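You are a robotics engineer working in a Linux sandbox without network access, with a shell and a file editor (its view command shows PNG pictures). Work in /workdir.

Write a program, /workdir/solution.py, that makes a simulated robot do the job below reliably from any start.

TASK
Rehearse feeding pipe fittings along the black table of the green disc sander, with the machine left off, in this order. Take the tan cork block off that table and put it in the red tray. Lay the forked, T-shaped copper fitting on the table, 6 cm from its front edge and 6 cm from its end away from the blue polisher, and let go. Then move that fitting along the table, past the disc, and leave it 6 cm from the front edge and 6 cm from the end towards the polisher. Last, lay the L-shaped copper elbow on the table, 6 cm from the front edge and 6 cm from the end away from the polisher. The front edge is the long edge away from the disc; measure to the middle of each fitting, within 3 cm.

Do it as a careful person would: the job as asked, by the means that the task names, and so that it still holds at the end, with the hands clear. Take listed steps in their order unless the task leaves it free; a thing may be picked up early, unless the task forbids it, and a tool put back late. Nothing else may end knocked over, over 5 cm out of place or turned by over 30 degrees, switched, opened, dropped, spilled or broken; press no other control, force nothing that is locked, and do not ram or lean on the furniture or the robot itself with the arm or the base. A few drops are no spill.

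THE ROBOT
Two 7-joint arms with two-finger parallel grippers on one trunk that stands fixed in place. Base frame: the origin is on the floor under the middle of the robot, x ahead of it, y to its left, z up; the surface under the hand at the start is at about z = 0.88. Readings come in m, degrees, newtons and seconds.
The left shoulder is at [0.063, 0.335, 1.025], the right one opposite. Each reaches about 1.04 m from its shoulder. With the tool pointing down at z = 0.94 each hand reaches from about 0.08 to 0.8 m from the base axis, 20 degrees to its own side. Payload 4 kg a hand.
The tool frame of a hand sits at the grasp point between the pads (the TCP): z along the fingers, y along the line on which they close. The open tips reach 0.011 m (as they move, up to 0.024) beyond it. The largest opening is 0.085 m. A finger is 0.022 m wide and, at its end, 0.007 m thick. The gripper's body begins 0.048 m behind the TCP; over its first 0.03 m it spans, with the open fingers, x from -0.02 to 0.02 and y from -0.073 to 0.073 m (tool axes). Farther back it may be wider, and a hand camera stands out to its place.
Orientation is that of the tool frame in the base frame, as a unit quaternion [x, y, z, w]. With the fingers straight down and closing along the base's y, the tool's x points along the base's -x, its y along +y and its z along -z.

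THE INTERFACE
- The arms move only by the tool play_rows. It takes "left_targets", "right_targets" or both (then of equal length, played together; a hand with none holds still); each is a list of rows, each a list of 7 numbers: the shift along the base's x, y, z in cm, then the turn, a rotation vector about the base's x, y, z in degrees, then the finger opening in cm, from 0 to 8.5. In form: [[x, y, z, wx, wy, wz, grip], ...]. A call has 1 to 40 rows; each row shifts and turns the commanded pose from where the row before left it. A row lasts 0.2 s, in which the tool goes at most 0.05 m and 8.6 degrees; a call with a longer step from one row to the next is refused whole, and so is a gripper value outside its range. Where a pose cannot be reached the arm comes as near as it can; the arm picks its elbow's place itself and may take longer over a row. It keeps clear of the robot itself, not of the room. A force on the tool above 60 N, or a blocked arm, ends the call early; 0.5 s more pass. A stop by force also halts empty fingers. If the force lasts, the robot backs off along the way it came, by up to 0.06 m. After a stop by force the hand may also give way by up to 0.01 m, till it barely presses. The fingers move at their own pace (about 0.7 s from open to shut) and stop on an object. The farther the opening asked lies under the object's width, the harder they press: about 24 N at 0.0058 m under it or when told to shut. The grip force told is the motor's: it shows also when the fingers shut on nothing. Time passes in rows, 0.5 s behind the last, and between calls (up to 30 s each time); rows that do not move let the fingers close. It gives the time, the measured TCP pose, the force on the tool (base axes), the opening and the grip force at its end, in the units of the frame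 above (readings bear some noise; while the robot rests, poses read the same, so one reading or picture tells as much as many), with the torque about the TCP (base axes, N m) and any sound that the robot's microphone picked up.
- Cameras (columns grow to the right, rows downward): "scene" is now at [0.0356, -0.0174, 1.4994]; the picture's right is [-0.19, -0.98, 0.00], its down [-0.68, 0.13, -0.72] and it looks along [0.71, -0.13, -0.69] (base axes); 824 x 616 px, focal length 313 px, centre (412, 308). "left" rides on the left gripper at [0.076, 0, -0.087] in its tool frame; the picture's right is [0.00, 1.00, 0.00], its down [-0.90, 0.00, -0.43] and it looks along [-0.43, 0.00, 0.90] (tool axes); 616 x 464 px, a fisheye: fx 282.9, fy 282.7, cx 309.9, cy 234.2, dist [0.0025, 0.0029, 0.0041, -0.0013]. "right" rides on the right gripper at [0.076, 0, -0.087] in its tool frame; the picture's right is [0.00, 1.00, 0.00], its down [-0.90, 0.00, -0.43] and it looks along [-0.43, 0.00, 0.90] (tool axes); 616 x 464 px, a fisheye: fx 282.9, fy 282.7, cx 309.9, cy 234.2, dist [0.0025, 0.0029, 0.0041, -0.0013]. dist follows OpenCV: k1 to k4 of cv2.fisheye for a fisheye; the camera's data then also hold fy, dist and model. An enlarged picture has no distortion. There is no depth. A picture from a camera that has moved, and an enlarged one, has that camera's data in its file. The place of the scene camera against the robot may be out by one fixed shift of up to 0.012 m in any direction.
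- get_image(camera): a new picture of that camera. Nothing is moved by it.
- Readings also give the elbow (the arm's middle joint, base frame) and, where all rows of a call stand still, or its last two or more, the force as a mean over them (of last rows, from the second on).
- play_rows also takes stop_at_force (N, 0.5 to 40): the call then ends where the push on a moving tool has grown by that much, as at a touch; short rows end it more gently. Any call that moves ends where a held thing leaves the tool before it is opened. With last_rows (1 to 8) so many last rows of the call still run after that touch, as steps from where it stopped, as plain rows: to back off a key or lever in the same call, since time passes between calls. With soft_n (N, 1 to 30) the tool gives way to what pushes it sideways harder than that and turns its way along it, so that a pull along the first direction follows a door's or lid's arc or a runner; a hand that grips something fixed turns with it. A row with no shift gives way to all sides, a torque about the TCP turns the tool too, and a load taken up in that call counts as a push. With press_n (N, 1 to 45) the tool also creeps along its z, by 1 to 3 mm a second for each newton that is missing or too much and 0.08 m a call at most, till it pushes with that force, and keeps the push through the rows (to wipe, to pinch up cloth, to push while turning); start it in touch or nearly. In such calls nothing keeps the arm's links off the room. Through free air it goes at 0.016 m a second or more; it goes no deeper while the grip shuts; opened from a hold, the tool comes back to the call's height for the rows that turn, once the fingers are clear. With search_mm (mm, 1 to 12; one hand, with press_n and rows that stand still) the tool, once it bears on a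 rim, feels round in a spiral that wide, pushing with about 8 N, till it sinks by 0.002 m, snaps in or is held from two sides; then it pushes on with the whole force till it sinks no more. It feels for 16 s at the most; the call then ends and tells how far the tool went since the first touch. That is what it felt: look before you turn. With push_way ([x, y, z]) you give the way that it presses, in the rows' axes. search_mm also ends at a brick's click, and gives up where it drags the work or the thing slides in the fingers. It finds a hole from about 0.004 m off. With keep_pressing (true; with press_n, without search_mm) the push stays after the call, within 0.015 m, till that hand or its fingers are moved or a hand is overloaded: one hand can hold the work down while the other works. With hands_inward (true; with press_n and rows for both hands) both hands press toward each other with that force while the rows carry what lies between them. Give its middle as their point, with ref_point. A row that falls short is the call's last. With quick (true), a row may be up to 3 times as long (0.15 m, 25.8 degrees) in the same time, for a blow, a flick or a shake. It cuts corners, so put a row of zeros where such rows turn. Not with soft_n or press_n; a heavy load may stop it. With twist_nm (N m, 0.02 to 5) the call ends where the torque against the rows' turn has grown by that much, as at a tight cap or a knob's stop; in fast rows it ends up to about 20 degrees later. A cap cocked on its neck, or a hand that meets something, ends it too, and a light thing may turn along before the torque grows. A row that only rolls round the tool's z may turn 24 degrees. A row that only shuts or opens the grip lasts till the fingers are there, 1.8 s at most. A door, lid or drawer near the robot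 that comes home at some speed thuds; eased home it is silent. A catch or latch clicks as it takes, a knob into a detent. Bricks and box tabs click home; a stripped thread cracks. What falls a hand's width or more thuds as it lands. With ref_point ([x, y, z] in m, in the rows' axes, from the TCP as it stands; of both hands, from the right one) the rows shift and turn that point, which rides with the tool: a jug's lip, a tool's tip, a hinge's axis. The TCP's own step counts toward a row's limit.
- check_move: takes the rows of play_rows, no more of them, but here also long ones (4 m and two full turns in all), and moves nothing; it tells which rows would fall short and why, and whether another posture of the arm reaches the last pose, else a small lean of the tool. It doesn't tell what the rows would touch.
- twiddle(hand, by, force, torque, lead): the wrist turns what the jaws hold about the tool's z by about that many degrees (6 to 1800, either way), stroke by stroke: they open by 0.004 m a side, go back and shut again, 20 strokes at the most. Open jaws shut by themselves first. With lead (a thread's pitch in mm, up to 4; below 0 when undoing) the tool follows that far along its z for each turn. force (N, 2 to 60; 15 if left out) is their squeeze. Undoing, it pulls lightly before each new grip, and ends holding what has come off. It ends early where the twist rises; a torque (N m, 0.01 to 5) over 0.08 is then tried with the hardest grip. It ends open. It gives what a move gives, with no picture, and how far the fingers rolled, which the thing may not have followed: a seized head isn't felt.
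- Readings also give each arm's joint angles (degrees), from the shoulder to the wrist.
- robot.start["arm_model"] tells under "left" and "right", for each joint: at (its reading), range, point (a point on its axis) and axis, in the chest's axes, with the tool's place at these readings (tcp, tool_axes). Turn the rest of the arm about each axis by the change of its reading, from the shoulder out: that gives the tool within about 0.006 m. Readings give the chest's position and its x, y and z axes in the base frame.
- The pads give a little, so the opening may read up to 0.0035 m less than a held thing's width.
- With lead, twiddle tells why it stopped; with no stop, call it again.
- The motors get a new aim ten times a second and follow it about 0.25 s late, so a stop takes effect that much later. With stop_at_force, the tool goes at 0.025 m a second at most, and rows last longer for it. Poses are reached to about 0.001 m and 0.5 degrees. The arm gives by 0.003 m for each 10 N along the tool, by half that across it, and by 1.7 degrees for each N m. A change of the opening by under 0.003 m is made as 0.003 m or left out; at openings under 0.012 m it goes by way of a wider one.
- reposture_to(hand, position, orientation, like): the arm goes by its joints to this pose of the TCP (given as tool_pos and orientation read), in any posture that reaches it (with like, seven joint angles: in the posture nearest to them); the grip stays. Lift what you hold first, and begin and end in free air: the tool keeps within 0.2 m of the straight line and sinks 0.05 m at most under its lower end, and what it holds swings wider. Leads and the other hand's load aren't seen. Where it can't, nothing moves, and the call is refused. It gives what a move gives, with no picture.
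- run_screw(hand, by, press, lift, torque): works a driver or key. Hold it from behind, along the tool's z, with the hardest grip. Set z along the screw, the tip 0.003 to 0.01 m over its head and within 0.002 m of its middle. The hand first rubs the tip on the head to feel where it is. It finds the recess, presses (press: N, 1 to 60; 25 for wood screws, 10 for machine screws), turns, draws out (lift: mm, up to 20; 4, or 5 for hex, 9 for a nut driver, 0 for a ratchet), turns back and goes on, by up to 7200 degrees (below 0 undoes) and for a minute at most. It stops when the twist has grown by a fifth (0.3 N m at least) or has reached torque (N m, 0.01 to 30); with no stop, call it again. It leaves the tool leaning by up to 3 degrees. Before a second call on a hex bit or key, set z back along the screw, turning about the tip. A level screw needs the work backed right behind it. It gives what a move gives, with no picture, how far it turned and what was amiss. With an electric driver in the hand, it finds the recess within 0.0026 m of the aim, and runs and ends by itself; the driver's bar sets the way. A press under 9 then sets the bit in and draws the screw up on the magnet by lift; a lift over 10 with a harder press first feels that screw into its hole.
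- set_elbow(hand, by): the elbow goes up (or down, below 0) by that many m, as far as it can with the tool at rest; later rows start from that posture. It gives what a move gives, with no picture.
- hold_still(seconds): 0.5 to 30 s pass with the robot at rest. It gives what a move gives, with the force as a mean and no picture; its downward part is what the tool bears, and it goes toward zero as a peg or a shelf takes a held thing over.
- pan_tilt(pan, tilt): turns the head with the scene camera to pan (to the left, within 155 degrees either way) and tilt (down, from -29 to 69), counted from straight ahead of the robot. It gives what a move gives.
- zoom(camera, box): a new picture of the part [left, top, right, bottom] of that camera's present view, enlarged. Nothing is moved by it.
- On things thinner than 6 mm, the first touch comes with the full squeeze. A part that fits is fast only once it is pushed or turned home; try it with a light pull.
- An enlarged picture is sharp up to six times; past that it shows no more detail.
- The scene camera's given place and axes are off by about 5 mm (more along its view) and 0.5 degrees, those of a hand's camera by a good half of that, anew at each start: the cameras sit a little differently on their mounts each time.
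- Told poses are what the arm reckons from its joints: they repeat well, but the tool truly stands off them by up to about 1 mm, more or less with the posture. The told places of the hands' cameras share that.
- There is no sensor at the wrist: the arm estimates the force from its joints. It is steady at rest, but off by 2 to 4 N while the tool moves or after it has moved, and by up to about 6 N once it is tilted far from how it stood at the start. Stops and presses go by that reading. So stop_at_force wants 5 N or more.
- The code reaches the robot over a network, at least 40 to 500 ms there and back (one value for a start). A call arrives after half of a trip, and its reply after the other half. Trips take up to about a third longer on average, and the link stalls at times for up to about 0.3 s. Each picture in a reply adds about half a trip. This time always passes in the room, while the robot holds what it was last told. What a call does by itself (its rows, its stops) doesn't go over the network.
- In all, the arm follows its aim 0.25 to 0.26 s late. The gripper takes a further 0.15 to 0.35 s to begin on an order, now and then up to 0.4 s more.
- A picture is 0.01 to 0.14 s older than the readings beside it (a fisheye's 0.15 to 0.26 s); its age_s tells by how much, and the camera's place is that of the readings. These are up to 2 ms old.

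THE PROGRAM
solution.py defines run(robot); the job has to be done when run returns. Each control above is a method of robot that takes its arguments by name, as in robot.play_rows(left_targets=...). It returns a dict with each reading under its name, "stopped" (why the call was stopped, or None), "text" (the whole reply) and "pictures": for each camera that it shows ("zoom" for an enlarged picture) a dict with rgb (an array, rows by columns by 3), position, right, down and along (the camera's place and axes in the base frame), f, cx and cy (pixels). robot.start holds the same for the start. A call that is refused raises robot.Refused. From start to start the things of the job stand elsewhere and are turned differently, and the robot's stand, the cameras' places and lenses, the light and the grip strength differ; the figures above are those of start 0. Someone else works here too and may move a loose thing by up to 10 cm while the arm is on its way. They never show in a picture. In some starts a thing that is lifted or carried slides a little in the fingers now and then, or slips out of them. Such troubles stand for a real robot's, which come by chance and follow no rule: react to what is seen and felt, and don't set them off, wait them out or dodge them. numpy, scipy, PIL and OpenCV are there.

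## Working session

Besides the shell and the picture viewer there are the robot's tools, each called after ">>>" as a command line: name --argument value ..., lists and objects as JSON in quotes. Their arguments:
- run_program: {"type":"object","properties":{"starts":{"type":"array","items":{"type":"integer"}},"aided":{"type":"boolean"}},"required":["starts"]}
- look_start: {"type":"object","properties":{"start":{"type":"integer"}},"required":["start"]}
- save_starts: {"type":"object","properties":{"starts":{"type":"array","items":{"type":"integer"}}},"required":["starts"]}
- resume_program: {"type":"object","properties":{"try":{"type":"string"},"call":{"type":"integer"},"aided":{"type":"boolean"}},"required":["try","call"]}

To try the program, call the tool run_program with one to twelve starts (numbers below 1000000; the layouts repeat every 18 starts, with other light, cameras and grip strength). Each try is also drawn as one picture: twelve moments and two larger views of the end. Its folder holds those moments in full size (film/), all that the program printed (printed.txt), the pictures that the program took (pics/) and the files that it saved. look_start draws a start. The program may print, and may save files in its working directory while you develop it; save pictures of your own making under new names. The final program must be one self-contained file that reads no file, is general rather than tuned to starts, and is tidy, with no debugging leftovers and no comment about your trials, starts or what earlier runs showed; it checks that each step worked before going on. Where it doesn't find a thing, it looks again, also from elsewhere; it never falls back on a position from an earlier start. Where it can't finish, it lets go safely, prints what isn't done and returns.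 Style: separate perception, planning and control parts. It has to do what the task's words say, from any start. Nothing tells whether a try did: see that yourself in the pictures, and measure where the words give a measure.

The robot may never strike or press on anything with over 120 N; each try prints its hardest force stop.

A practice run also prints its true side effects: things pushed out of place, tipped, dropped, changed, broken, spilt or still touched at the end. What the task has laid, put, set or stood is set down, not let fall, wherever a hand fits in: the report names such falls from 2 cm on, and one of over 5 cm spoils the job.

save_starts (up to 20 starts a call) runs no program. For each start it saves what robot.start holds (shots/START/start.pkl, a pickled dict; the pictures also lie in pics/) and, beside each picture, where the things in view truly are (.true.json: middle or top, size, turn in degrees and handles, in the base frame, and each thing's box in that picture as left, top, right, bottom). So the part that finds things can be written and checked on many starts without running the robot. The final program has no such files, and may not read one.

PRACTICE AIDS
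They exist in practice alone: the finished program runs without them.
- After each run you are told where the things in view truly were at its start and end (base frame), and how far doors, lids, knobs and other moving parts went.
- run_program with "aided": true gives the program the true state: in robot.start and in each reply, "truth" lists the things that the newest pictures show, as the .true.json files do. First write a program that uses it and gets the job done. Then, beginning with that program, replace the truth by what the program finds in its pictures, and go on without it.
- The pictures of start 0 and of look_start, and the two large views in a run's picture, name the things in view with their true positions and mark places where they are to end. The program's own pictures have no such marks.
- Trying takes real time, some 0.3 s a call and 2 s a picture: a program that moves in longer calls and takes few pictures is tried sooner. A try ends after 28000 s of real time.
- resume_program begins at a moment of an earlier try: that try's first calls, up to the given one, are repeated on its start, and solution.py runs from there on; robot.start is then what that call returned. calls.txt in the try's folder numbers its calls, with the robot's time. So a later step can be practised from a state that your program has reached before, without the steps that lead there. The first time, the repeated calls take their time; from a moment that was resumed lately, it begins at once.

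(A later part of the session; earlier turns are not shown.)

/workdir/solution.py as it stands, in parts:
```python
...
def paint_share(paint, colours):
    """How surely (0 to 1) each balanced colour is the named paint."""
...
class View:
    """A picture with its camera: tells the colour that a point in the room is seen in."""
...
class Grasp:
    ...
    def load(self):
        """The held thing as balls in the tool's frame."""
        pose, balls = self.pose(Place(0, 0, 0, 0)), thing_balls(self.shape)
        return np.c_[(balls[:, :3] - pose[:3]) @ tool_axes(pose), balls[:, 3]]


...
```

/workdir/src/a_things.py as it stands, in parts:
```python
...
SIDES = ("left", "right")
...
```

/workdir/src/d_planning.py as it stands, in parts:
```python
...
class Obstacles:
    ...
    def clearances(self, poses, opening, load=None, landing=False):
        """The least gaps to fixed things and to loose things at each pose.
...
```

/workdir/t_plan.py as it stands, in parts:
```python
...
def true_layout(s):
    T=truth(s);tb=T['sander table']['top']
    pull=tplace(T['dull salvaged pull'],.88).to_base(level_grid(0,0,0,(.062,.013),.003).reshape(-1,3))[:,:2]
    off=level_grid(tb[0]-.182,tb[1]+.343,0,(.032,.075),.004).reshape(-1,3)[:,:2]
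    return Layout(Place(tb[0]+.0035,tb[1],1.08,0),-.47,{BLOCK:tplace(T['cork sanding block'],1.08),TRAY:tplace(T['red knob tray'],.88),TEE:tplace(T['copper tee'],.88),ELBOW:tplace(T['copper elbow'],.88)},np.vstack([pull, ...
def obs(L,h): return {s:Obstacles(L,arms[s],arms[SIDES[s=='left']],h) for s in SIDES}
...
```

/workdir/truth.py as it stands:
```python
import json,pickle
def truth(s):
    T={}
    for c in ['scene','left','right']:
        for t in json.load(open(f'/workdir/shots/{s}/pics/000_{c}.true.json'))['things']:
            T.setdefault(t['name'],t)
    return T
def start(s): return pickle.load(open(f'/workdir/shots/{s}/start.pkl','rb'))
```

>>> run_program --starts '[0,1,2]' --aided true

```text
start 0: the program ran to its end; ended at 369 s after 190 calls; force stops 0; side effects: none; picture: runs/006_start0/film.png
truly, at the start (base frame, m): cork sanding block middle [0.611, 0.119, 1.094], turned 132.0 degrees; red knob tray middle [0.497, -0.351, 0.897], turned -109.0 degrees; copper tee middle [0.388, 0.061, 0.889], turned -34.0 degrees; sander table top [0.61, 0.15, 1.08], turned -90.0 degrees; copper elbow middle [0.399, 0.161, 0.889], turned -157.0 degrees; dull salvaged pull middle [0.409, -0.056, 0.9], turned -92.0 degrees; sanding disc middle [0.701, 0.15, 1.1], turned to 0.0 degrees (shut 0.0, open 360.0); disc sander stop button middle [0.603, 0.188, 0.93], slid to -0.0 (shut 0.0, open 0.003); disc sander start button middle [0.603, 0.232, 0.93], slid to -0.0 (shut 0.0, open 0.003)
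truly, at the end (base frame, m): cork sanding block middle [0.495, -0.351, 0.898], turned 130.0 degrees; red knob tray middle [0.497, -0.351, 0.897], turned -109.0 degrees; copper tee middle [0.603, 0.064, 1.089], turned -45.0 degrees; sander table top [0.61, 0.15, 1.08], turned -90.0 degrees; copper elbow middle [0.599, 0.235, 1.089], turned -153.0 degrees; oak offcut middle [0.428, 0.493, 0.891], turned -89.0 degrees; tan tack cloth middle [0.482, -0.647, 0.883], its own corners [[0.389, -0.736, 0.883], [0.566, -0.741, 0.883], [0.573, -0.564, 0.883], [0.396, -0.559, 0.884]], 100% lying open
truly, parts that move: sanding disc turns from 0 (shut) to 360 (open) degrees: 0 at the start, 0 to 0 on the way, 0 at the end; disc sander stop button slides from 0 (shut) to 3 (open) mm: -0 at the start, -0 to -0 on the way, -0 at the end; disc sander start button slides from 0 (shut) to 3 (open) mm: -0 at the start, -0 to -0 on the way, -0 at the end; polisher switch turns from -25 (shut) to 25 (open) degrees: -25 at the start, -25 to -25 on the way, -25 at the end; polishing mop turns from 0 (shut) to 360 (open) degrees: 0 at the start, 0 to 0 on the way, 0 at the end; clamps drawer slides from 0 (shut) to 306 (open) mm: 0 at the start, 0 to 0 on the way, 0 at the end; spanners drawer slides from 0 (shut) to 306 (open) mm: 0 at the start, 0 to 0 on the way, 0 at the end
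46, 14, 10, 122, 26, 36, -84] 
  #177 t347 l n1  pos [0.405, 0.1759, 0.9088] w 0.0180 F [0.1, -0.9, 1.1] J [47, 14, 10, 122, 26, 36, -84] 
  #178 t348 l n4  pos [0.4053, 0.1755, 0.9314] w 0.0180 F [-0.5, 0.8, -0.3] J [46, 12, 9, 120, 24, 40, -81] 
  #180 t352 l n12  pos [0.4929, 0.2501, 1.1757] w 0.0180 F [-1.1, -0.7, 0.3] J [33, 6, 14, 78, 13, 81, -49] 
  #181 t354 l n6  pos [0.6035, 0.2497, 1.1312] w 0.0180 F [-1.7, -0.7, 1.1] J [26, 21, 15, 67, 8, 76, -43] 
  #182 t356 l n3 {'stop_at_force': 7.0} pos [0.6039, 0.2493, 1.1192] w 0.0180 F [0.0, -0.1, -0.8] J [26, 22, 15, 69, 7, 74, -43] 
  #183 t359 l n13 {'stop_at_force': 7.0} pos [0.6044, 0.2498, 1.1089] w 0.0180 F [-1.3, -0.6, 1.8] J [26, 22, 15, 71, 7, 72, -43] STOP stopped in row 9 (left hand): the force on the tool changed by as much as was asked; the commanded pose now lies on the row's line, as far along as the tool got
  #184 t360 l n1  pos [0.6044, 0.2497, 1.1089] w 0.0399 F [-1.1, -0.7, 1.4] J [26, 22, 15, 71, 7, 72, -43] 
  #185 t363 l n10  pos [0.5779, 0.2338, 1.1939] w 0.0399 F [-0.1, -0.5, 0.7] J [28, 20, 15, 58, 8, 87, -43] 
  #186 get_image {'camera': 'left'}
    SEE hand copper elbow z1.080 (0.602 0.235 208) score 0.87 err 3 0 yaw 1 (true [0.599, 0.235, 1.089] tilt 0)
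  #188 t368 l n13  pos [0.2531, 0.5257, 1.1952] w 0.0399 F [-0.3, -0.3, 0.7] J [2, -7, 40, 84, 4, 101, -6] 
  #189 get_image {'camera': 'scene'}
  #190 zoom {'camera': 'scene', 'box': [28, 193, 688, 385]}
    SEE head red tray z0.880 (0.498 -0.349 70) score 0.68 err 1 2 yaw -1 (true [0.497, -0.351, 0.897] tilt 0)
    SEE head cork block z0.880 (0.498 -0.350 128) score 0.86 err 3 1 yaw -2 (true [0.495, -0.351, 0.898] tilt 0)
    SEE head cork block z1.080 (0.695 0.102 91) score 0.23 err 200 453 yaw -39 (true [0.495, -0.351, 0.898] tilt 0)
    SEE head copper tee z0.880 (0.593 -0.312 71) score 0.61 err -10 -376 yaw 116 (true [0.603, 0.064, 1.089] tilt 0)
    SEE head copper tee z1.080 (0.605 0.064 318) score 0.81 err 2 0 yaw 2 (true [0.603, 0.064, 1.089] tilt 0)
    SEE head copper elbow z0.880 (0.543 -0.458 349) score 0.68 err -56 -693 yaw 142 (true [0.599, 0.235, 1.089] tilt 0)
    SEE head copper elbow z1.080 (0.605 0.234 208) score 0.87 err 6 -1 yaw 0 (true [0.599, 0.235, 1.089] tilt 0)
Done: put the cork block in the red tray
Done: lay the tee on the table at the end away from the polisher
Done: move the tee along the table to the end towards the polisher
Done: lay the elbow on the table at the end away from the polisher

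start 1: the program ran to its end; ended at 715 s after 391 calls; force stops 0; side effects: none; picture: runs/006_start1/film.png
truly, at the start (base frame, m): cork sanding block middle [0.625, 0.15, 1.094], turned 114.0 degrees; red knob tray middle [0.494, -0.308, 0.897], turned 117.0 degrees; copper tee middle [0.441, 0.154, 0.889], turned 51.0 degrees; sander table top [0.61, 0.1, 1.08], turned -90.0 degrees; copper elbow middle [0.42, 0.24, 0.889], turned 168.0 degrees; dull salvaged pull middle [0.409, 0.024, 0.9], turned -92.0 degrees; sanding disc middle [0.701, 0.1, 1.1], turned to 0.0 degrees (shut 0.0, open 360.0); disc sander start button middle [0.603, 0.182, 0.93], slid to -0.0 (shut 0.0, open 0.003); disc sander stop button middle [0.603, 0.138, 0.93], slid to -0.0 (shut 0.0, open 0.003)
truly, at the end (base frame, m): cork sanding block middle [0.496, -0.306, 0.898], turned 89.0 degrees; red knob tray middle [0.494, -0.308, 0.897], turned 117.0 degrees; copper tee middle [0.603, 0.011, 1.089], turned 45.0 degrees; sander table top [0.61, 0.1, 1.08], turned -90.0 degrees; copper elbow middle [0.598, 0.184, 1.089], turned -164.0 degrees; oak offcut middle [0.428, 0.443, 0.891], turned -89.0 degrees; tan tack cloth middle [0.482, -0.697, 0.883], its own corners [[0.389, -0.786, 0.883], [0.566, -0.791, 0.883], [0.573, -0.614, 0.883], [0.396, -0.609, 0.884]], 100% lying open
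truly, parts that move: sanding disc turns from 0 (shut) to 360 (open) degrees: 0 at the start, 0 to 0 on the way, 0 at the end; disc sander start button slides from 0 (shut) to 3 (open) mm: -0 at the start, -0 to -0 on the way, -0 at the end; disc sander stop button slides from 0 (shut) to 3 (open) mm: -0 at the start, -0 to -0 on the way, -0 at the end; polisher switch turns from -25 (shut) to 25 (open) degrees: -25 at the start, -25 to -25 on the way, -25 at the end; polishing mop turns from 0 (shut) to 360 (open) degrees: 0 at the start, 0 to 0 on the way, 0 at the end; clamps drawer slides from 0 (shut) to 306 (open) mm: 0 at the start, 0 to 0 on the way, 0 at the end; spanners drawer slides from 0 (shut) to 306 (open) mm: 0 at the start, 0 to 0 on the way, 0 at the end
1, 20, -13, 114, -19, 51, 114] 
  #378 t693 l n1  pos [0.4064, 0.234, 0.9094] w 0.0181 F [-0.5, 0.2, 1.3] J [-11, 20, -13, 114, -19, 51, 114] 
  #379 t694 l n4  pos [0.4063, 0.235, 0.9311] w 0.0181 F [0.0, 0.5, 0.6] J [-12, 18, -13, 112, -19, 55, 112] 
  #381 t698 l n11  pos [0.4802, 0.1722, 1.176] w 0.0181 F [-0.2, 0.1, 0.1] J [0, 12, -11, 72, -15, 86, 64] 
  #382 t700 l n6  pos [0.5909, 0.1731, 1.1314] w 0.0181 F [0.2, 0.4, 0.4] J [1, 27, -8, 58, -14, 86, 65] 
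  #383 t701 l n3 {'stop_at_force': 7.0} pos [0.5891, 0.1722, 1.1186] w 0.0181 F [-0.6, -0.1, 1.0] J [1, 27, -8, 61, -14, 83, 66] 
  #384 t704 l n13 {'stop_at_force': 7.0} pos [0.59, 0.1722, 1.1091] w 0.0181 F [-0.4, -0.5, 1.0] J [1, 27, -8, 62, -14, 81, 66] STOP stopped in row 10 (left hand): the force on the tool changed by as much as was asked; the commanded pose now lies on the row's line, as far along as the tool got
  #385 t706 l n1  pos [0.59, 0.1723, 1.1091] w 0.0399 F [-0.7, -0.6, 0.7] J [1, 27, -9, 63, -14, 81, 67] 
  #386 t708 l n10  pos [0.5817, 0.2025, 1.1938] w 0.0399 F [-0.4, -1.1, -0.8] J [-1, 27, -8, 47, -14, 97, 65] 
  #387 get_image {'camera': 'left'}
    SEE hand copper elbow z1.080 (0.599 0.184 197) score 0.93 err 1 0 yaw 1 (true [0.598, 0.184, 1.089] tilt 0)
  #389 t714 l n21  pos [0.2551, 0.5257, 1.1932] w 0.0399 F [1.6, -0.5, 0.5] J [-24, -5, 18, 84, 1, 100, -2] 
  #390 get_image {'camera': 'scene'}
  #391 zoom {'camera': 'scene', 'box': [25, 183, 742, 393]}
    SEE head red tray z0.880 (0.499 -0.309 118) score 0.65 err 5 -1 yaw 1 (true [0.494, -0.308, 0.897] tilt 0)
    SEE head cork block z0.880 (0.502 -0.309 89) score 0.88 err 6 -3 yaw 0 (true [0.496, -0.306, 0.898] tilt 0)
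    SEE head cork block z1.080 (0.693 0.164 90) score 0.23 err 197 470 yaw 1 (true [0.496, -0.306, 0.898] tilt 0)
    SEE head copper tee z0.880 (0.514 -0.418 28) score 0.60 err -89 -429 yaw -17 (true [0.603, 0.011, 1.089] tilt 0)
    SEE head copper tee z1.080 (0.606 0.010 47) score 0.73 err 3 -1 yaw 2 (true [0.603, 0.011, 1.089] tilt 0)
    SEE head copper elbow z0.880 (0.526 -0.432 159) score 0.46 err -72 -616 yaw -37 (true [0.598, 0.184, 1.089] tilt 0)
    SEE head copper elbow z1.080 (0.603 0.180 198) score 0.88 err 5 -4 yaw 2 (true [0.598, 0.184, 1.089] tilt 0)
Done: put the cork block in the red tray
Done: lay the tee on the table at the end away from the polisher
Done: move the tee along the table to the end towards the polisher
Done: lay the elbow on the table at the end away from the polisher

start 2: the program ran to its end; ended at 13 s after 14 calls; force stops 0; side effects: none; picture: runs/006_start2/film.png
truly, at the start (base frame, m): cork sanding block middle [0.584, 0.147, 1.094], turned -119.0 degrees; red knob tray middle [0.492, -0.154, 0.897], turned 120.0 degrees; copper tee middle [0.419, 0.187, 0.889], turned -12.0 degrees; sander table top [0.61, 0.1, 1.08], turned -90.0 degrees; copper elbow middle [0.501, 0.28, 0.889], turned 100.0 degrees; polisher switch middle [0.605, -0.37, 0.933], turned to -25.0 degrees (shut -25.0, open 25.0); polishing mop middle [0.71, -0.535, 1.07], turned to 0.0 degrees (shut 0.0, open 360.0); dull salvaged pull middle [0.409, 0.044, 0.9], turned -92.0 degrees; sanding disc middle [0.701, 0.1, 1.1], turned to 0.0 degrees (shut 0.0, open 360.0); disc sander start button middle [0.603, 0.182, 0.93], slid to -0.0 (shut 0.0, open 0.003)
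truly, at the end (base frame, m): cork sanding block middle [0.584, 0.147, 1.094], turned -119.0 degrees; red knob tray middle [0.492, -0.154, 0.897], turned 120.0 degrees; copper tee middle [0.419, 0.187, 0.889], turned -12.0 degrees; sander table top [0.61, 0.1, 1.08], turned -90.0 degrees; copper elbow middle [0.501, 0.28, 0.889], turned 100.0 degrees; oak offcut middle [0.428, 0.443, 0.891], turned -89.0 degrees; tan tack cloth middle [0.482, -0.697, 0.883], its own corners [[0.389, -0.786, 0.883], [0.566, -0.791, 0.883], [0.573, -0.614, 0.883], [0.396, -0.609, 0.884]], 100% lying open
truly, parts that move: polisher switch turns from -25 (shut) to 25 (open) degrees: -25 at the start, -25 to -25 on the way, -25 at the end; polishing mop turns from 0 (shut) to 360 (open) degrees: 0 at the start, 0 to 0 on the way, 0 at the end; sanding disc turns from 0 (shut) to 360 (open) degrees: 0 at the start, 0 to 0 on the way, 0 at the end; disc sander start button slides from 0 (shut) to 3 (open) mm: -0 at the start, -0 to -0 on the way, -0 at the end
rt: row 13, 14, 15, 16, 17, 18, 19, 20, 21, 22, 23, 24, 25, 26, 27, 28, 29, 30, 31, 32, 33, 34, 35, 36 (row 13: joint 6, 7 at its end (1 is at the shoulder); short by 0.002 m and 10.0 degrees; another posture of the arm reaches the last pose)
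  #7 CHECK right hand would fall short: row 6, 7, 8, 9, 10, 11, 12, 13, 14, 15, 16, 17, 18, 19, 20, 21, 22, 23, 24, 25, 26, 27, 28, 29, 30, 31, 32, 33, 34, 35, 36 (row 6: joint 6, 7 at its end (1 is at the shoulder); short by 0.005 m and 0.0 degrees; another posture of the arm reaches the last pose)
  #8 CHECK right hand would fall short: row 5, 6, 7, 8, 9, 10, 11, 12, 13, 14, 15, 16, 17, 18, 19, 20, 21, 22, 23, 24, 25, 26, 27, 28, 29, 30, 31, 32, 33, 34, 35, 36 (row 5: joint 6, 7 at its end (1 is at the shoulder); short by 0.005 m and 0.0 degrees; another posture of the arm reaches the last pose)
Giving up: there is no clear route for the right hand
  #10 t12 l n16  pos [0.2564, 0.5223, 1.1952] w 0.0853 F [0.8, -0.5, 2.8] J [8, -8, 43, 84, 6, 101, -8] 
  #11 CHECK right hand would fall short: row 13, 14, 15, 16, 17, 18, 19, 20, 21, 22, 23, 24, 25, 26, 27, 28, 29, 30, 31, 32, 33, 34, 35, 36 (row 13: joint 6, 7 at its end (1 is at the shoulder); short by 0.002 m and 10.0 degrees; another posture of the arm reaches the last pose)
  #12 CHECK right hand would fall short: row 13, 14, 15, 16, 17, 18, 19, 20, 21, 22, 23, 24, 25, 26, 27, 28, 29, 30, 31, 32, 33, 34, 35, 36 (row 13: joint 6, 7 at its end (1 is at the shoulder); short by 0.002 m and 10.0 degrees; another posture of the arm reaches the last pose)
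  #13 CHECK right hand would fall short: row 6, 7, 8, 9, 10, 11, 12, 13, 14, 15, 16, 17, 18, 19, 20, 21, 22, 23, 24, 25, 26, 27, 28, 29, 30, 31, 32, 33, 34, 35, 36 (row 6: joint 6, 7 at its end (1 is at the shoulder); short by 0.005 m and 0.0 degrees; another posture of the arm reaches the last pose)
  #14 CHECK right hand would fall short: row 5, 6, 7, 8, 9, 10, 11, 12, 13, 14, 15, 16, 17, 18, 19, 20, 21, 22, 23, 24, 25, 26, 27, 28, 29, 30, 31, 32, 33, 34, 35, 36 (row 5: joint 6, 7 at its end (1 is at the shoulder); short by 0.005 m and 0.0 degrees; another posture of the arm reaches the last pose)
The hands can't be parked: there is no clear route for the right hand
Not done: put the cork block in the red tray
Not done: lay the tee on the table at the end away from the polisher
Not done: move the tee along the table to the end towards the polisher
Not done: lay the elbow on the table at the end away from the polisher
```

```bash
cd /workdir; cat > lg.sh <<'EOF'
#!/bin/bash
# compact log: troubles, plans, hand sightings, stops
grep -v "SEE head\|get_image\|zoom" runs/$1/printed.txt | grep -v "^  #[0-9]* t[0-9]* . n[0-9]* .*\] $" | sed 's/STOP stopped in //; s/: the force on the tool changed.*/ touch/; s/J \[[^]]*\]//' | cut -c1-${2:-170}
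EOF
chmod +x lg.sh; ./lg.sh 006_start0; echo; head -8 runs/006_start2/printed.txt | cut -c1-250; python3 -c "
import truth
for s in range(18):
    r=truth.start(s); print(s,[ [int(j) for j in r[q+'_joint angles']] for q in ('left','right')], r['left_orientation'], r['right_orientation'])
"
```

```text
    TABLE err -12 -0 yaw 1 (true [0.61, 0.15, 1.08] tilt None) (0.598 0.150 0.6) score 0.64
    TABLE err 6 -1 yaw 0 (true [0.61, 0.15, 1.08] tilt None) (0.616 0.149 0.0) score 0.63
Now: put the cork block in the red tray
    PLAN left cork block hold 0.000 0.000 w 0.058 pitch 30 goal 0.498 -0.349 115
    SEE hand cork block z1.080 (0.610 0.118 132) score 0.95 err -1 -1 yaw 0 (true [0.611, 0.119, 1.094] tilt 0)
    SEE hand cork block z1.080 (0.611 0.118 132) score 0.98 err 0 -1 yaw -0 (true [0.611, 0.119, 1.094] tilt 0)
    SEE hand red tray z0.880 (0.496 -0.352 72) score 0.48 err -1 -1 yaw 1 (true [0.497, -0.351, 0.897] tilt 0)
Trouble: the red tray isn't seen where it was
  #32 t68 l n13 {'stop_at_force': 7.0} pos [0.6092, 0.1208, 1.1105] w 0.0580 F [-1.4, -0.5, 2.1]  row 8 (left hand) touch
Now: put the cork block in the red tray
    PLAN left cork block hold -0.010 0.000 w 0.058 pitch 30 goal 0.498 -0.349 115
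    SEE hand cork block z1.080 (0.611 0.118 131) score 0.96 err -0 -1 yaw -1 (true [0.611, 0.119, 1.094] tilt 0)
    SEE hand cork block z1.080 (0.612 0.116 132) score 0.97 err 1 -3 yaw 0 (true [0.611, 0.119, 1.094] tilt 0)
    SEE hand red tray z0.880 (0.465 -0.368 161) score 0.46 err -32 -17 yaw -90 (true [0.497, -0.351, 0.897] tilt 0)
Trouble: the red tray isn't seen where it was
  #58 t122 l n13 {'stop_at_force': 7.0} pos [0.6157, 0.1112, 1.11] w 0.0585 F [-1.0, 0.3, 1.9]  row 10 (left hand) touch
Now: put the cork block in the red tray
    PLAN left cork block hold 0.010 0.000 w 0.058 pitch 30 goal 0.498 -0.349 115
    SEE hand cork block z1.080 (0.610 0.118 130) score 0.94 err 0 1 yaw -2 (true [0.61, 0.117, 1.094] tilt 0)
    SEE hand cork block z1.080 (0.610 0.116 132) score 0.97 err 0 -1 yaw -0 (true [0.61, 0.117, 1.094] tilt 0)
    SEE hand red tray z0.880 (0.496 -0.352 72) score 0.51 err -1 -1 yaw 2 (true [0.497, -0.351, 0.897] tilt 0)
Trouble: the red tray isn't seen where it was
  #84 t173 l n13 {'stop_at_force': 7.0} pos [0.6008, 0.1265, 1.1091] w 0.0580 F [-1.6, 0.5, 1.3]  row 9 (left hand) touch
Now: put the cork block in the red tray
    PLAN left cork block hold -0.020 0.000 w 0.058 pitch 30 goal 0.498 -0.349 115
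    SEE hand cork block z1.080 (0.610 0.115 131) score 0.95 err 0 -1 yaw -1 (true [0.61, 0.116, 1.094] tilt 0)
    SEE hand cork block z1.080 (0.611 0.113 132) score 0.98 err 1 -3 yaw -0 (true [0.61, 0.116, 1.094] tilt 0)
    SEE hand red tray z0.880 (0.465 -0.368 161) score 0.45 err -32 -17 yaw 90 (true [0.497, -0.351, 0.897] tilt 0)
Trouble: the red tray isn't seen where it was
  #111 t225 l n13 {'stop_at_force': 7.0} pos [0.6214, 0.1013, 1.11] w 0.0580 F [-0.5, 0.5, 0.7]  row 9 (left hand) touch
Now: put the cork block in the red tray
    PLAN left cork block hold 0.020 0.000 w 0.058 pitch 20 goal 0.498 -0.348 130
    SEE hand cork block z1.080 (0.610 0.114 131) score 0.95 err -0 -1 yaw -0 (true [0.61, 0.115, 1.094] tilt 0)
    SEE hand cork block z1.080 (0.610 0.114 131) score 0.97 err 0 -1 yaw 0 (true [0.61, 0.115, 1.094] tilt 0)
    SEE hand red tray z0.880 (0.495 -0.352 72) score 0.60 err -2 -1 yaw 1 (true [0.497, -0.351, 0.897] tilt 0)
  #133 t268 l n13 {'stop_at_force': 7.0} pos [0.4809, -0.3348, 0.9139] w 0.0580 F [-0.5, 0.7, 1.6]  row 9 (left hand) touch
    SEE hand cork block z0.884 (0.494 -0.352 131) score 0.94 err -1 -1 yaw 1 (true [0.495, -0.351, 0.898] tilt 0)
Now: lay the tee on the table at the end away from the polisher
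    PLAN left copper tee hold 0.000 0.000 w 0.039 pitch 10 goal 0.603 0.234 315
    SEE hand copper tee z0.880 (0.388 0.061 326) score 0.93 err 0 -0 yaw 0 (true [0.388, 0.061, 0.889] tilt 0)
    SEE hand copper tee z0.880 (0.388 0.061 326) score 0.91 err 0 -0 yaw 0 (true [0.388, 0.061, 0.889] tilt 0)
  #151 t300 l n13 {'stop_at_force': 7.0} pos [0.6014, 0.2352, 1.1071] w 0.0388 F [-0.3, -0.1, 1.7]  row 9 (left hand) touch
    SEE hand copper tee z1.080 (0.602 0.234 315) score 0.89 err -1 -0 yaw 0 (true [0.603, 0.234, 1.089] tilt 0)
Now: move the tee along the table to the end towards the polisher
    PLAN left copper tee hold 0.000 0.000 w 0.039 pitch 20 goal 0.603 0.064 315
    SEE hand copper tee z1.080 (0.602 0.234 317) score 0.88 err -1 -0 yaw 2 (true [0.603, 0.234, 1.089] tilt 0)
    SEE hand copper tee z1.080 (0.602 0.233 316) score 0.89 err -1 -1 yaw 1 (true [0.603, 0.234, 1.089] tilt 0)
    SEE hand copper tee z1.080 (0.603 0.062 313) score 0.84 err -0 -2 yaw -2 (true [0.603, 0.064, 1.089] tilt 0)
Now: lay the elbow on the table at the end away from the polisher
    PLAN left copper elbow hold -0.013 -0.013 w 0.018 pitch 20 goal 0.603 0.234 210
    SEE hand copper elbow z0.880 (0.403 0.160 203) score 0.92 err 4 -1 yaw 0 (true [0.399, 0.161, 0.889] tilt 0)
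    SEE hand copper elbow z0.880 (0.403 0.160 206) score 0.90 err 4 -1 yaw 3 (true [0.399, 0.161, 0.889] tilt 0)
  #183 t359 l n13 {'stop_at_force': 7.0} pos [0.6044, 0.2498, 1.1089] w 0.0180 F [-1.3, -0.6, 1.8]  row 9 (left hand) touch
    SEE hand copper elbow z1.080 (0.602 0.235 208) score 0.87 err 3 0 yaw 1 (true [0.599, 0.235, 1.089] tilt 0)
Done: put the cork block in the red tray
Done: lay the tee on the table at the end away from the polisher
Done: move the tee along the table to the end towards the polisher
Done: lay the elbow on the table at the end away from the polisher

  #1 t5 l n20  pos [0.2565, 0.5164, 1.197] w 0.0853 F [0.6, 0.7, -1.3] J [38, -17, 57, 85, 15, 104, 86] 
  #2 t6 l n21  pos [0.2567, 0.5164, 1.1962] w 0.0853 F [2.1, 0.4, 0.5] J [36, -16, 56, 85, 14, 103, 81] 
  #4 get_image {'camera': 'scene'}
    TABLE err 9 13 yaw -1 (true [0.61, 0.1, 1.08] tilt None) (0.619 0.113 -0.6) score 0.56
  #5 CHECK right hand would fall short: row 13, 14, 15, 16, 17, 18, 19, 20, 21, 22, 23, 24, 25, 26, 27, 28, 29, 30, 31, 32, 33, 34, 35, 36 (row 13: joint 6, 7 at its end (1 is at the shoulder); short by 0.002 m and 10.0 degrees; another posture of th
  #6 CHECK right hand would fall short: row 13, 14, 15, 16, 17, 18, 19, 20, 21, 22, 23, 24, 25, 26, 27, 28, 29, 30, 31, 32, 33, 34, 35, 36 (row 13: joint 6, 7 at its end (1 is at the shoulder); short by 0.002 m and 10.0 degrees; another posture of th
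  #7 CHECK right hand would fall short: row 6, 7, 8, 9, 10, 11, 12, 13, 14, 15, 16, 17, 18, 19, 20, 21, 22, 23, 24, 25, 26, 27, 28, 29, 30, 31, 32, 33, 34, 35, 36 (row 6: joint 6, 7 at its end (1 is at the shoulder); short by 0.005 m and 0.0 degrees;
  #8 CHECK right hand would fall short: row 5, 6, 7, 8, 9, 10, 11, 12, 13, 14, 15, 16, 17, 18, 19, 20, 21, 22, 23, 24, 25, 26, 27, 28, 29, 30, 31, 32, 33, 34, 35, 36 (row 5: joint 6, 7 at its end (1 is at the shoulder); short by 0.005 m and 0.0 degre
0 [[28, 4, -2, 60, 0, 114, 149], [28, 8, -5, 57, 0, 114, 146]] [0.0, 1.0, 0.0, 0.0] [0.0, 1.0, 0.0, 0.0]
1 [[44, -1, 18, 67, 0, 114, 154], [34, 13, -4, 50, 1, 116, 142]] [-0.001, 1.0, 0.0, 0.0] [-0.001, 1.0, 0.0, 0.0]
2 [[74, -3, 44, 68, 2, 114, 151], [104, -28, 69, 92, 26, 96, 146]] [0.0, 1.0, 0.001, -0.001] [0.0, 1.0, 0.001, 0.001]
3 [[28, 2, 0, 63, 0, 114, 151], [27, 6, -5, 59, 0, 114, 147]] [-0.001, 1.0, 0.001, -0.001] [0.0, 1.0, 0.0, 0.0]
4 [[27, 1, 0, 64, 0, 114, 152], [28, 9, -7, 55, 1, 115, 144]] [0.0, 1.0, 0.0, 0.0] [0.0, 1.0, 0.0, 0.0]
5 [[43, -1, 17, 67, 0, 114, 154], [37, 16, -1, 46, 0, 117, 140]] [0.0, 1.0, 0.0, 0.0] [0.0, 1.0, 0.001, -0.001]
6 [[27, 1, 0, 64, 0, 114, 152], [35, 14, -4, 48, 1, 116, 141]] [0.0, 1.0, 0.001, 0.0] [0.0, 1.0, 0.0, 0.0]
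7 [[26, 5, -5, 59, 0, 114, 148], [38, 16, -1, 46, 0, 117, 140]] [0.0, 1.0, 0.0, 0.0] [0.0, 1.0, 0.001, 0.001]
8 [[-9, 9, 37, 57, -6, 115, -136], [26, 4, -3, 61, 0, 114, 149]] [0.0, 1.0, 0.0, 0.0] [0.002, 1.0, -0.001, 0.0]
9 [[26, 3, -3, 62, 0, 114, 150], [27, 9, -8, 55, 1, 115, 144]] [0.0, 1.0, 0.0, 0.0] [0.0, 1.0, 0.0, 0.0]
10 [[25, 5, -5, 60, 0, 114, 149], [38, 15, 0, 47, 0, 117, 141]] [0.001, 1.0, -0.001, -0.001] [0.0, 1.0, 0.0, 0.0]
11 [[49, -1, 23, 67, 0, 114, 153], [39, 17, 0, 44, 0, 117, 139]] [-0.001, 1.0, 0.0, 0.0] [0.0, 1.0, 0.002, 0.002]
12 [[26, 7, -7, 58, 1, 114, 147], [33, 13, -4, 50, 0, 116, 142]] [0.0, 1.0, 0.0, 0.0] [0.001, 1.0, 0.0, -0.001]
13 [[46, -4, 20, 69, 1, 114, 154], [38, 15, 0, 46, 0, 117, 141]] [0.0, 1.0, 0.0, 0.0] [0.001, 1.0, 0.0, 0.0]
14 [[28, 9, -7, 55, 1, 115, 144], [27, 7, -6, 57, 1, 114, 146]] [0.0, 1.0, 0.0, 0.0] [0.0, 1.0, 0.0, 0.0]
15 [[25, 8, -9, 57, 1, 114, 146], [24, 5, -7, 60, 0, 114, 148]] [0.0, 1.0, 0.0, 0.0] [0.0, 1.0, 0.0, 0.0]
16 [[28, 8, -5, 56, 0, 114, 146], [25, 6, -7, 58, 1, 114, 147]] [0.0, 1.0, 0.0, 0.0] [-0.001, 1.0, -0.001, 0.001]
17 [[29, 3, 0, 62, 0, 114, 151], [30, 10, -5, 54, 1, 115, 144]] [0.0, 1.0, 0.0, 0.0] [0.0, 1.0, -0.001, -0.001]
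```

```bash
cd /workdir; cat > t_fk.py <<'EOF'
import truth, numpy as np
from scipy.spatial.transform import Rotation as R
def fk(m,q,chest):
    tcp=np.array(m['tcp']); ax=np.array(m['tool_axes']); P=np.array(m['point']); A=np.array(m['axis'])
    for j in range(6,-1,-1):
        r=R.from_rotvec(A[j]*np.radians(q[j]-m['at'][j])); tcp=P[j]+r.apply(tcp-P[j]); ax=r.apply(ax)
    return tcp+chest, ax
if __name__=='__main__':
  like=np.array([-41,-4,0,84,0,101,0.])
  for s in range(18):
    r=truth.start(s); ch=np.array(r['chest position'])
    for q in ('left','right'):
        m=r['arm_model'][q]; q0=np.array(r[q+'_joint angles'])
        path=np.array([fk(m,q0+(like-q0)*t,ch)[0] for t in np.linspace(0,1,21)])
        if s in (0,2,8,11): print(s,q,r[q+'_tool_pos'],r[q+'_elbow'],'end',path[-1].round(3),'xmax %.3f zmin %.3f'%(path[:,0].max(),path[:,2].min()), 'mid',path[10].round(3))
  print(m['range'])
EOF
python3 t_fk.py; cat > vw.py <<'EOF'
import pickle,cv2,numpy as np,sys
import solution as S
def views(run):
    out=[]
    for d in pickle.load(open(f'/workdir/runs/{run}/views.pkl','rb')):
        v=S.View.__new__(S.View); v.__dict__.update(d['view']); rgb=cv2.imdecode(d['png'],1)
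        v.rgb=rgb; v.colours=(rgb*np.asarray(d['gain'] if d['gain'] is not None else (1,1,1))).astype(np.float32); v.clear=cv2.imdecode(d['clear'],0); v.truth=d['truth']; out.append(v)
    return out
def show(v,paint=None):
    im=np.clip(v.colours,0,255).astype(np.uint8).copy()
    e=cv2.morphologyEx(v.clear,cv2.MORPH_GRADIENT,np.ones((2,2),np.uint8))>0; im[e]=(0,255,255)
    if paint:
        m=(S.paint_share(paint,v.colours)*255).astype(np.uint8); m=np.dstack([m,m,m]); m[e]=(0,255,255); im=np.hstack([im,m])
    return im
def save(name,ims,cols=1):
    h=max(i.shape[0] for i in ims); w=max(i.shape[1] for i in ims)
    ims=[np.pad(i,((0,h-i.shape[0]),(0,w-i.shape[1]),(0,0))) for i in ims]
    while len(ims)%cols: ims.append(np.zeros_like(ims[0]))
    cv2.imwrite(name,np.vstack([np.hstack(ims[i:i+cols]) for i in range(0,len(ims),cols)])[...,::-1])
EOF
python3 -c "
from vw import *
V=views('006_start0'); print([(i,v.fisheye is not None) for i,v in enumerate(V)][:14])
save('pics/a.png',[show(V[i],'red') for i in (5,9)])
"
```

```text
0 left [0.3373, 0.1667, 1.2641] [0.0942, 0.318, 1.444] end [0.268 0.509 1.19 ] xmax 0.366 zmin 1.190 mid [0.36  0.356 1.229]
0 right [0.3481, -0.1427, 1.264] [0.1139, -0.306, 1.4412] end [ 0.268 -0.509  1.19 ] xmax 0.379 zmin 1.190 mid [ 0.371 -0.35   1.23 ]
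2 left [0.3098, 0.2123, 1.2635] [0.061, 0.3541, 1.4451] end [0.268 0.509 1.19 ] xmax 0.337 zmin 1.190 mid [0.334 0.368 1.229]
2 right [0.3737, -0.3353, 1.1295] [0.1179, -0.5139, 1.3989] end [ 0.268 -0.51   1.19 ] xmax 0.374 zmin 1.130 mid [ 0.301 -0.435  1.203]
8 left [0.3394, 0.5408, 1.2641] [0.13, 0.349, 1.4391] end [0.268 0.509 1.19 ] xmax 0.339 zmin 1.190 mid [0.302 0.534 1.227]
8 right [0.3351, -0.1716, 1.2647] [0.0911, -0.3201, 1.4441] end [ 0.268 -0.509  1.19 ] xmax 0.364 zmin 1.190 mid [ 0.357 -0.358  1.229]
11 left [0.312, 0.2103, 1.2639] [0.0569, 0.3431, 1.4449] end [0.268 0.509 1.189] xmax 0.340 zmin 1.189 mid [0.337 0.368 1.228]
11 right [0.3697, -0.0686, 1.263] [0.16, -0.254, 1.4261] end [ 0.268 -0.51   1.189] xmax 0.416 zmin 1.189 mid [ 0.405 -0.332  1.235]
[[-175.0, 175.0], [-126.0, 126.0], [-175.0, 175.0], [2.0, 145.0], [-175.0, 175.0], [-117.0, 117.0], [-175.0, 175.0]]
[(0, False), (1, True), (2, False), (3, True), (4, True), (5, True), (6, False), (7, True), (8, True), (9, True), (10, False), (11, True), (12, True), (13, True)]
```

View /workdir/pics/a.png

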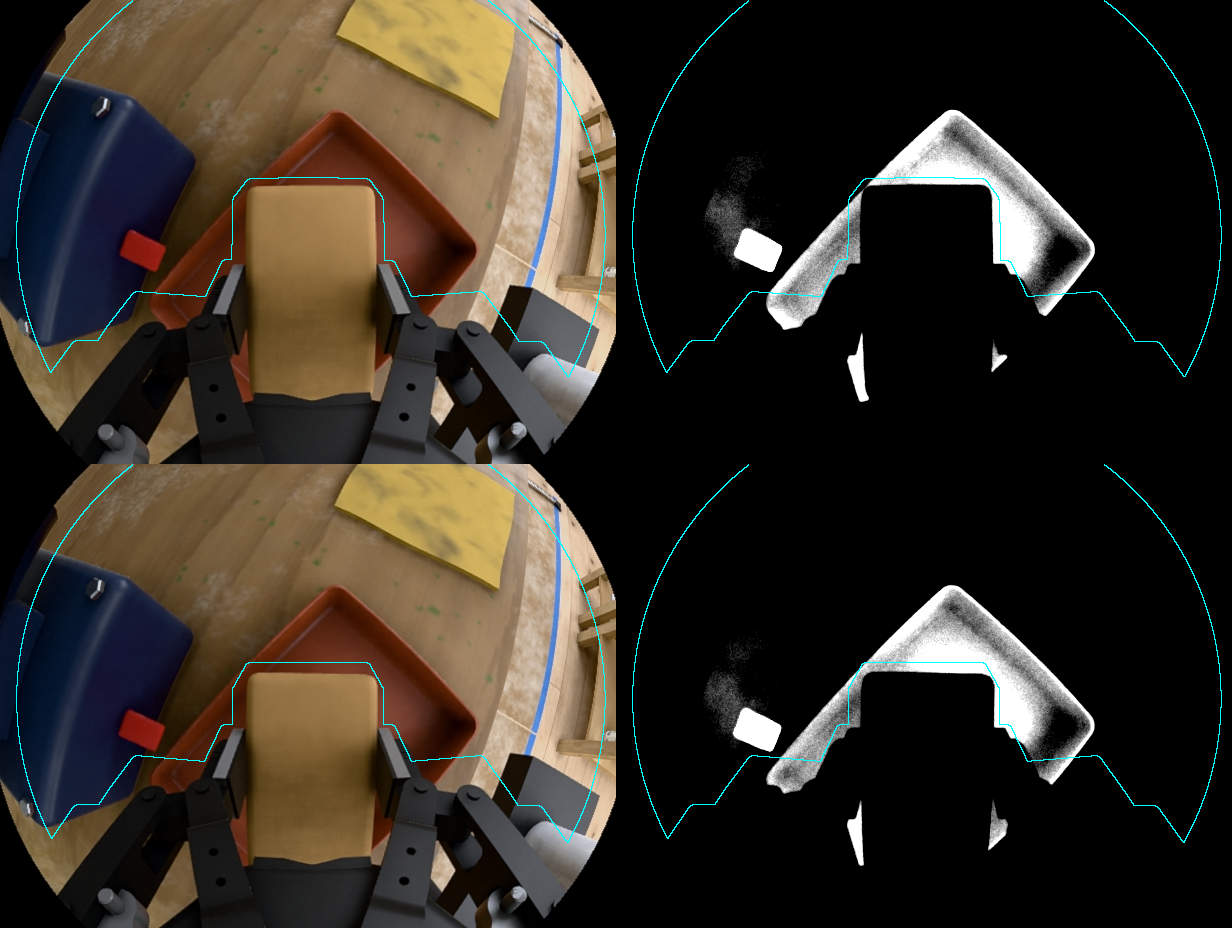

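```bash
cd /workdir; cat t_plan.py | head -50; python3 -c "
from vw import *
V=views('006_start0'); v=V[5]
for name,(x,y) in dict(corner=(452,246),wall=(420,200),lit=(400,230),left=(200,270),bench=(300,80),shadow=(190,220),shadow2=(480,230),switch=(143,250),block=(310,250)).items():
    c=v.colours[y-2:y+3,x-2:x+3].mean((0,1)); print(name,c.round(0),(c[0]/c[1]).round(2),(c[2]/c[1]).round(2))
"
```

```text
import sys,time,pickle
exec(''.join(open('/workdir/src/'+f).read() for f in ('a_things.py','b_perception.py','c_survey.py','d_planning.py')))
from truth import *
np.set_printoptions(precision=3,suppress=True,linewidth=200)
def tplace(t,z): c=t.get('centre',t.get('top')); return Place(c[0],c[1],z,t['yaw']*DEG)
d=start(0); arms={s:Arm(s,d['arm_model'][s],np.array(d['chest position'])) for s in SIDES}
def true_layout(s):
    T=truth(s);tb=T['sander table']['top']
    pull=tplace(T['dull salvaged pull'],.88).to_base(level_grid(0,0,0,(.062,.013),.003).reshape(-1,3))[:,:2]
    off=level_grid(tb[0]-.182,tb[1]+.343,0,(.032,.075),.004).reshape(-1,3)[:,:2]
    return Layout(Place(tb[0]+.0035,tb[1],1.08,0),-.47,{BLOCK:tplace(T['cork sanding block'],1.08),TRAY:tplace(T['red knob tray'],.88),TEE:tplace(T['copper tee'],.88),ELBOW:tplace(T['copper elbow'],.88)},np.vstack([pull,off]))
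def obs(L,h): return {s:Obstacles(L,arms[s],arms[SIDES[s=='left']],h) for s in SIDES}
def ring(p,z=None): return [replace(p,yaw=p.yaw+a,z=z or p.z) for a in np.arange(0,360,15)*DEG]
if __name__=='__main__':
  for q,j in (([0.6614,-0.1204,1.1998,0,30*DEG,0],[30.0,26.3,10.0,51.7,6.7,74.6,-22.3]),([0.4206,-0.0508,1.12,90*DEG,35*DEG,0],[48.6,4.0,-8.4,99.0,34.0,60.7,20.6]),([.2496,-.5,1.2,0,0,0],[49.4,-25.0,53.1,86.0,20.7,108.3,7.9])):
    print(np.array(arms['right'].posture(np.array(q))[2:])/DEG,j)
  for s in range(18):
    L=true_layout(s); poses={k:a.rest_pose() for k,a in arms.items()}
    for sh,goal in ((BLOCK,'tray'),(TEE,'in'),(TEE,'out'),(ELBOW,'in')):
        t0=time.time(); O=obs(L,sh); src=L.things[sh]
        goals={'tray':lambda:ring(L.things[TRAY],.883),'in':lambda:ring(L.spot(False)),'out':lambda:[replace(L.spot(True),yaw=src.yaw)]}[goal]()
        b=plan_transfer(O,poses,sh,src,goals)
        if b is None: print(s,sh.name,'NONE'); continue
        g,G=b; o=O[g.side]; p=o.arm.unwound(g.pose(src)); e=o.arm.unwound(g.pose(G)); t1=time.time()
        r1=plan_routes(o,L,poses[g.side],backed(p,HOVER),g.opening); r2=plan_routes(o,L,shifted(p,[0,0,RAISED]),shifted(e,[0,0,RAISED]),g.hold.width,g.load())
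        print(s,sh.name[-5:],g.side[0],'hold %.2f %.3f pitch %3.0f spin %4.0f>%4.0f'%(g.hold.x,g.hold.width,g.pitch/DEG,p[3]/DEG,e[3]/DEG),'gap',np.array(o.clearances(p,g.opening,None,True)),np.array(o.clearances(e,g.opening,g.load(),True)),'strain',o.arm.strain(np.array([p,e])).round(1),len(r1),len(r2),'t %.1f %.1f'%(t1-t0,time.time()-t1))
        L.things[sh]=G; poses={k:a.rest_pose() for k,a in arms.items()}; poses[g.side]=backed(e,HOVER)
corner [24.  3.  0.] 7.04 0.01
wall [77. 26.  1.] 2.97 0.04
lit [119.  64.  48.] 1.87 0.75
left [77. 31. 12.] 2.5 0.38
bench [124.  97.  62.] 1.28 0.64
shadow [56. 38. 11.] 1.48 0.29
shadow2 [162. 134. 102.] 1.22 0.77
switch [138.  25.  14.] 5.59 0.55
block [156. 121.  72.] 1.29 0.6
```

```bash
cd /workdir; cat > t_rep.py <<'EOF'
from t_plan import *
from t_fk import fk
like=np.array([-41,-4,0,84,0,101,0.])
for s in range(18):
    r=start(s); ch=np.array(r['chest position']); L=true_layout(s); O=obs(L,None); out=[]
    for q in SIDES:
        m=r['arm_model'][q]; q0=np.array(r[q+'_joint angles']); P=[]
        for t in np.linspace(0,1,31):
            p,ax=fk(m,q0+(like-q0)*t,ch); P.append([*p,np.arctan2(ax[0][1],ax[0][0]),0,0])
        O[q].machines=O[q].machines[:-1]
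        g=O[q].clearances(np.array(P),.085)[0]; out.append((round(g[0],3),round(g.min(),3),int(g.argmin())))
    print(s,L.table.x,L.table.y,out)
EOF
python3 t_rep.py
```

```text
0 0.6134999999999999 0.15 [(np.float64(0.161), np.float64(0.117), 27), (np.float64(0.158), np.float64(0.158), 0)]
1 0.6134999999999999 0.1 [(np.float64(0.167), np.float64(0.101), 26), (np.float64(0.157), np.float64(0.157), 0)]
2 0.6134999999999999 0.1 [(np.float64(0.167), np.float64(0.102), 26), (np.float64(0.177), np.float64(0.177), 0)]
3 0.6134999999999999 0.05 [(np.float64(0.163), np.float64(0.081), 24), (np.float64(0.16), np.float64(0.16), 0)]
4 0.5135 0.1 [(np.float64(0.164), np.float64(0.009), 27), (np.float64(0.158), np.float64(0.098), 14)]
5 0.6134999999999999 0.1 [(np.float64(0.167), np.float64(0.101), 26), (np.float64(0.157), np.float64(0.157), 0)]
6 0.5635 0.15 [(np.float64(0.164), np.float64(0.077), 28), (np.float64(0.157), np.float64(0.122), 13)]
7 0.5635 0.15 [(np.float64(0.16), np.float64(0.075), 28), (np.float64(0.158), np.float64(0.118), 13)]
8 0.6134999999999999 0.05 [(np.float64(0.096), np.float64(0.096), 0), (np.float64(0.161), np.float64(0.161), 0)]
9 0.6134999999999999 0.1 [(np.float64(0.161), np.float64(0.096), 25), (np.float64(0.157), np.float64(0.157), 0)]
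10 0.5635 0.15 [(np.float64(0.16), np.float64(0.075), 28), (np.float64(0.157), np.float64(0.12), 13)]
11 0.5135 0.1 [(np.float64(0.167), np.float64(0.01), 27), (np.float64(0.158), np.float64(0.084), 14)]
12 0.6134999999999999 0.05 [(np.float64(0.159), np.float64(0.073), 24), (np.float64(0.157), np.float64(0.157), 0)]
13 0.5635 0.1 [(np.float64(0.17), np.float64(0.057), 26), (np.float64(0.157), np.float64(0.119), 13)]
14 0.5635 0.05 [(np.float64(0.158), np.float64(0.024), 25), (np.float64(0.158), np.float64(0.14), 13)]
15 0.5135 0.05 [(np.float64(0.158), np.float64(-0.016), 25), (np.float64(0.16), np.float64(0.107), 14)]
16 0.5635 0.1 [(np.float64(0.158), np.float64(0.046), 26), (np.float64(0.159), np.float64(0.143), 13)]
17 0.5635 0.05 [(np.float64(0.162), np.float64(0.032), 24), (np.float64(0.157), np.float64(0.133), 13)]
```

```bash
cd /workdir; python3 -c "
import cv2,numpy as np
ims=[cv2.imread(f) for f in ('shots/15/pics/000_scene.png','shots/8/pics/000_left.png')]
ims[1]=cv2.resize(ims[1],(818,616))
cv2.imwrite('pics/a.png',np.hstack(ims))"; python3 -c "
import truth
for s in (15,8,4,11):
  print(s,[(k,t.get('centre',t.get('top'))) for k,t in truth.truth(s).items() if 'bor' in k or 'drill' in k or 'table' in k or 'lever' in k or 'feed' in k])"
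```

```text
15 [('sander table', [0.51, 0.05, 1.08])]
8 [('sander table', [0.61, 0.05, 1.08]), ('hinge borer head', [0.718, 0.62, 1.154]), ('hinge borer cup bit', [0.68, 0.62, 1.007])]
4 [('sander table', [0.51, 0.1, 1.08])]
11 [('sander table', [0.51, 0.1, 1.08])]
```

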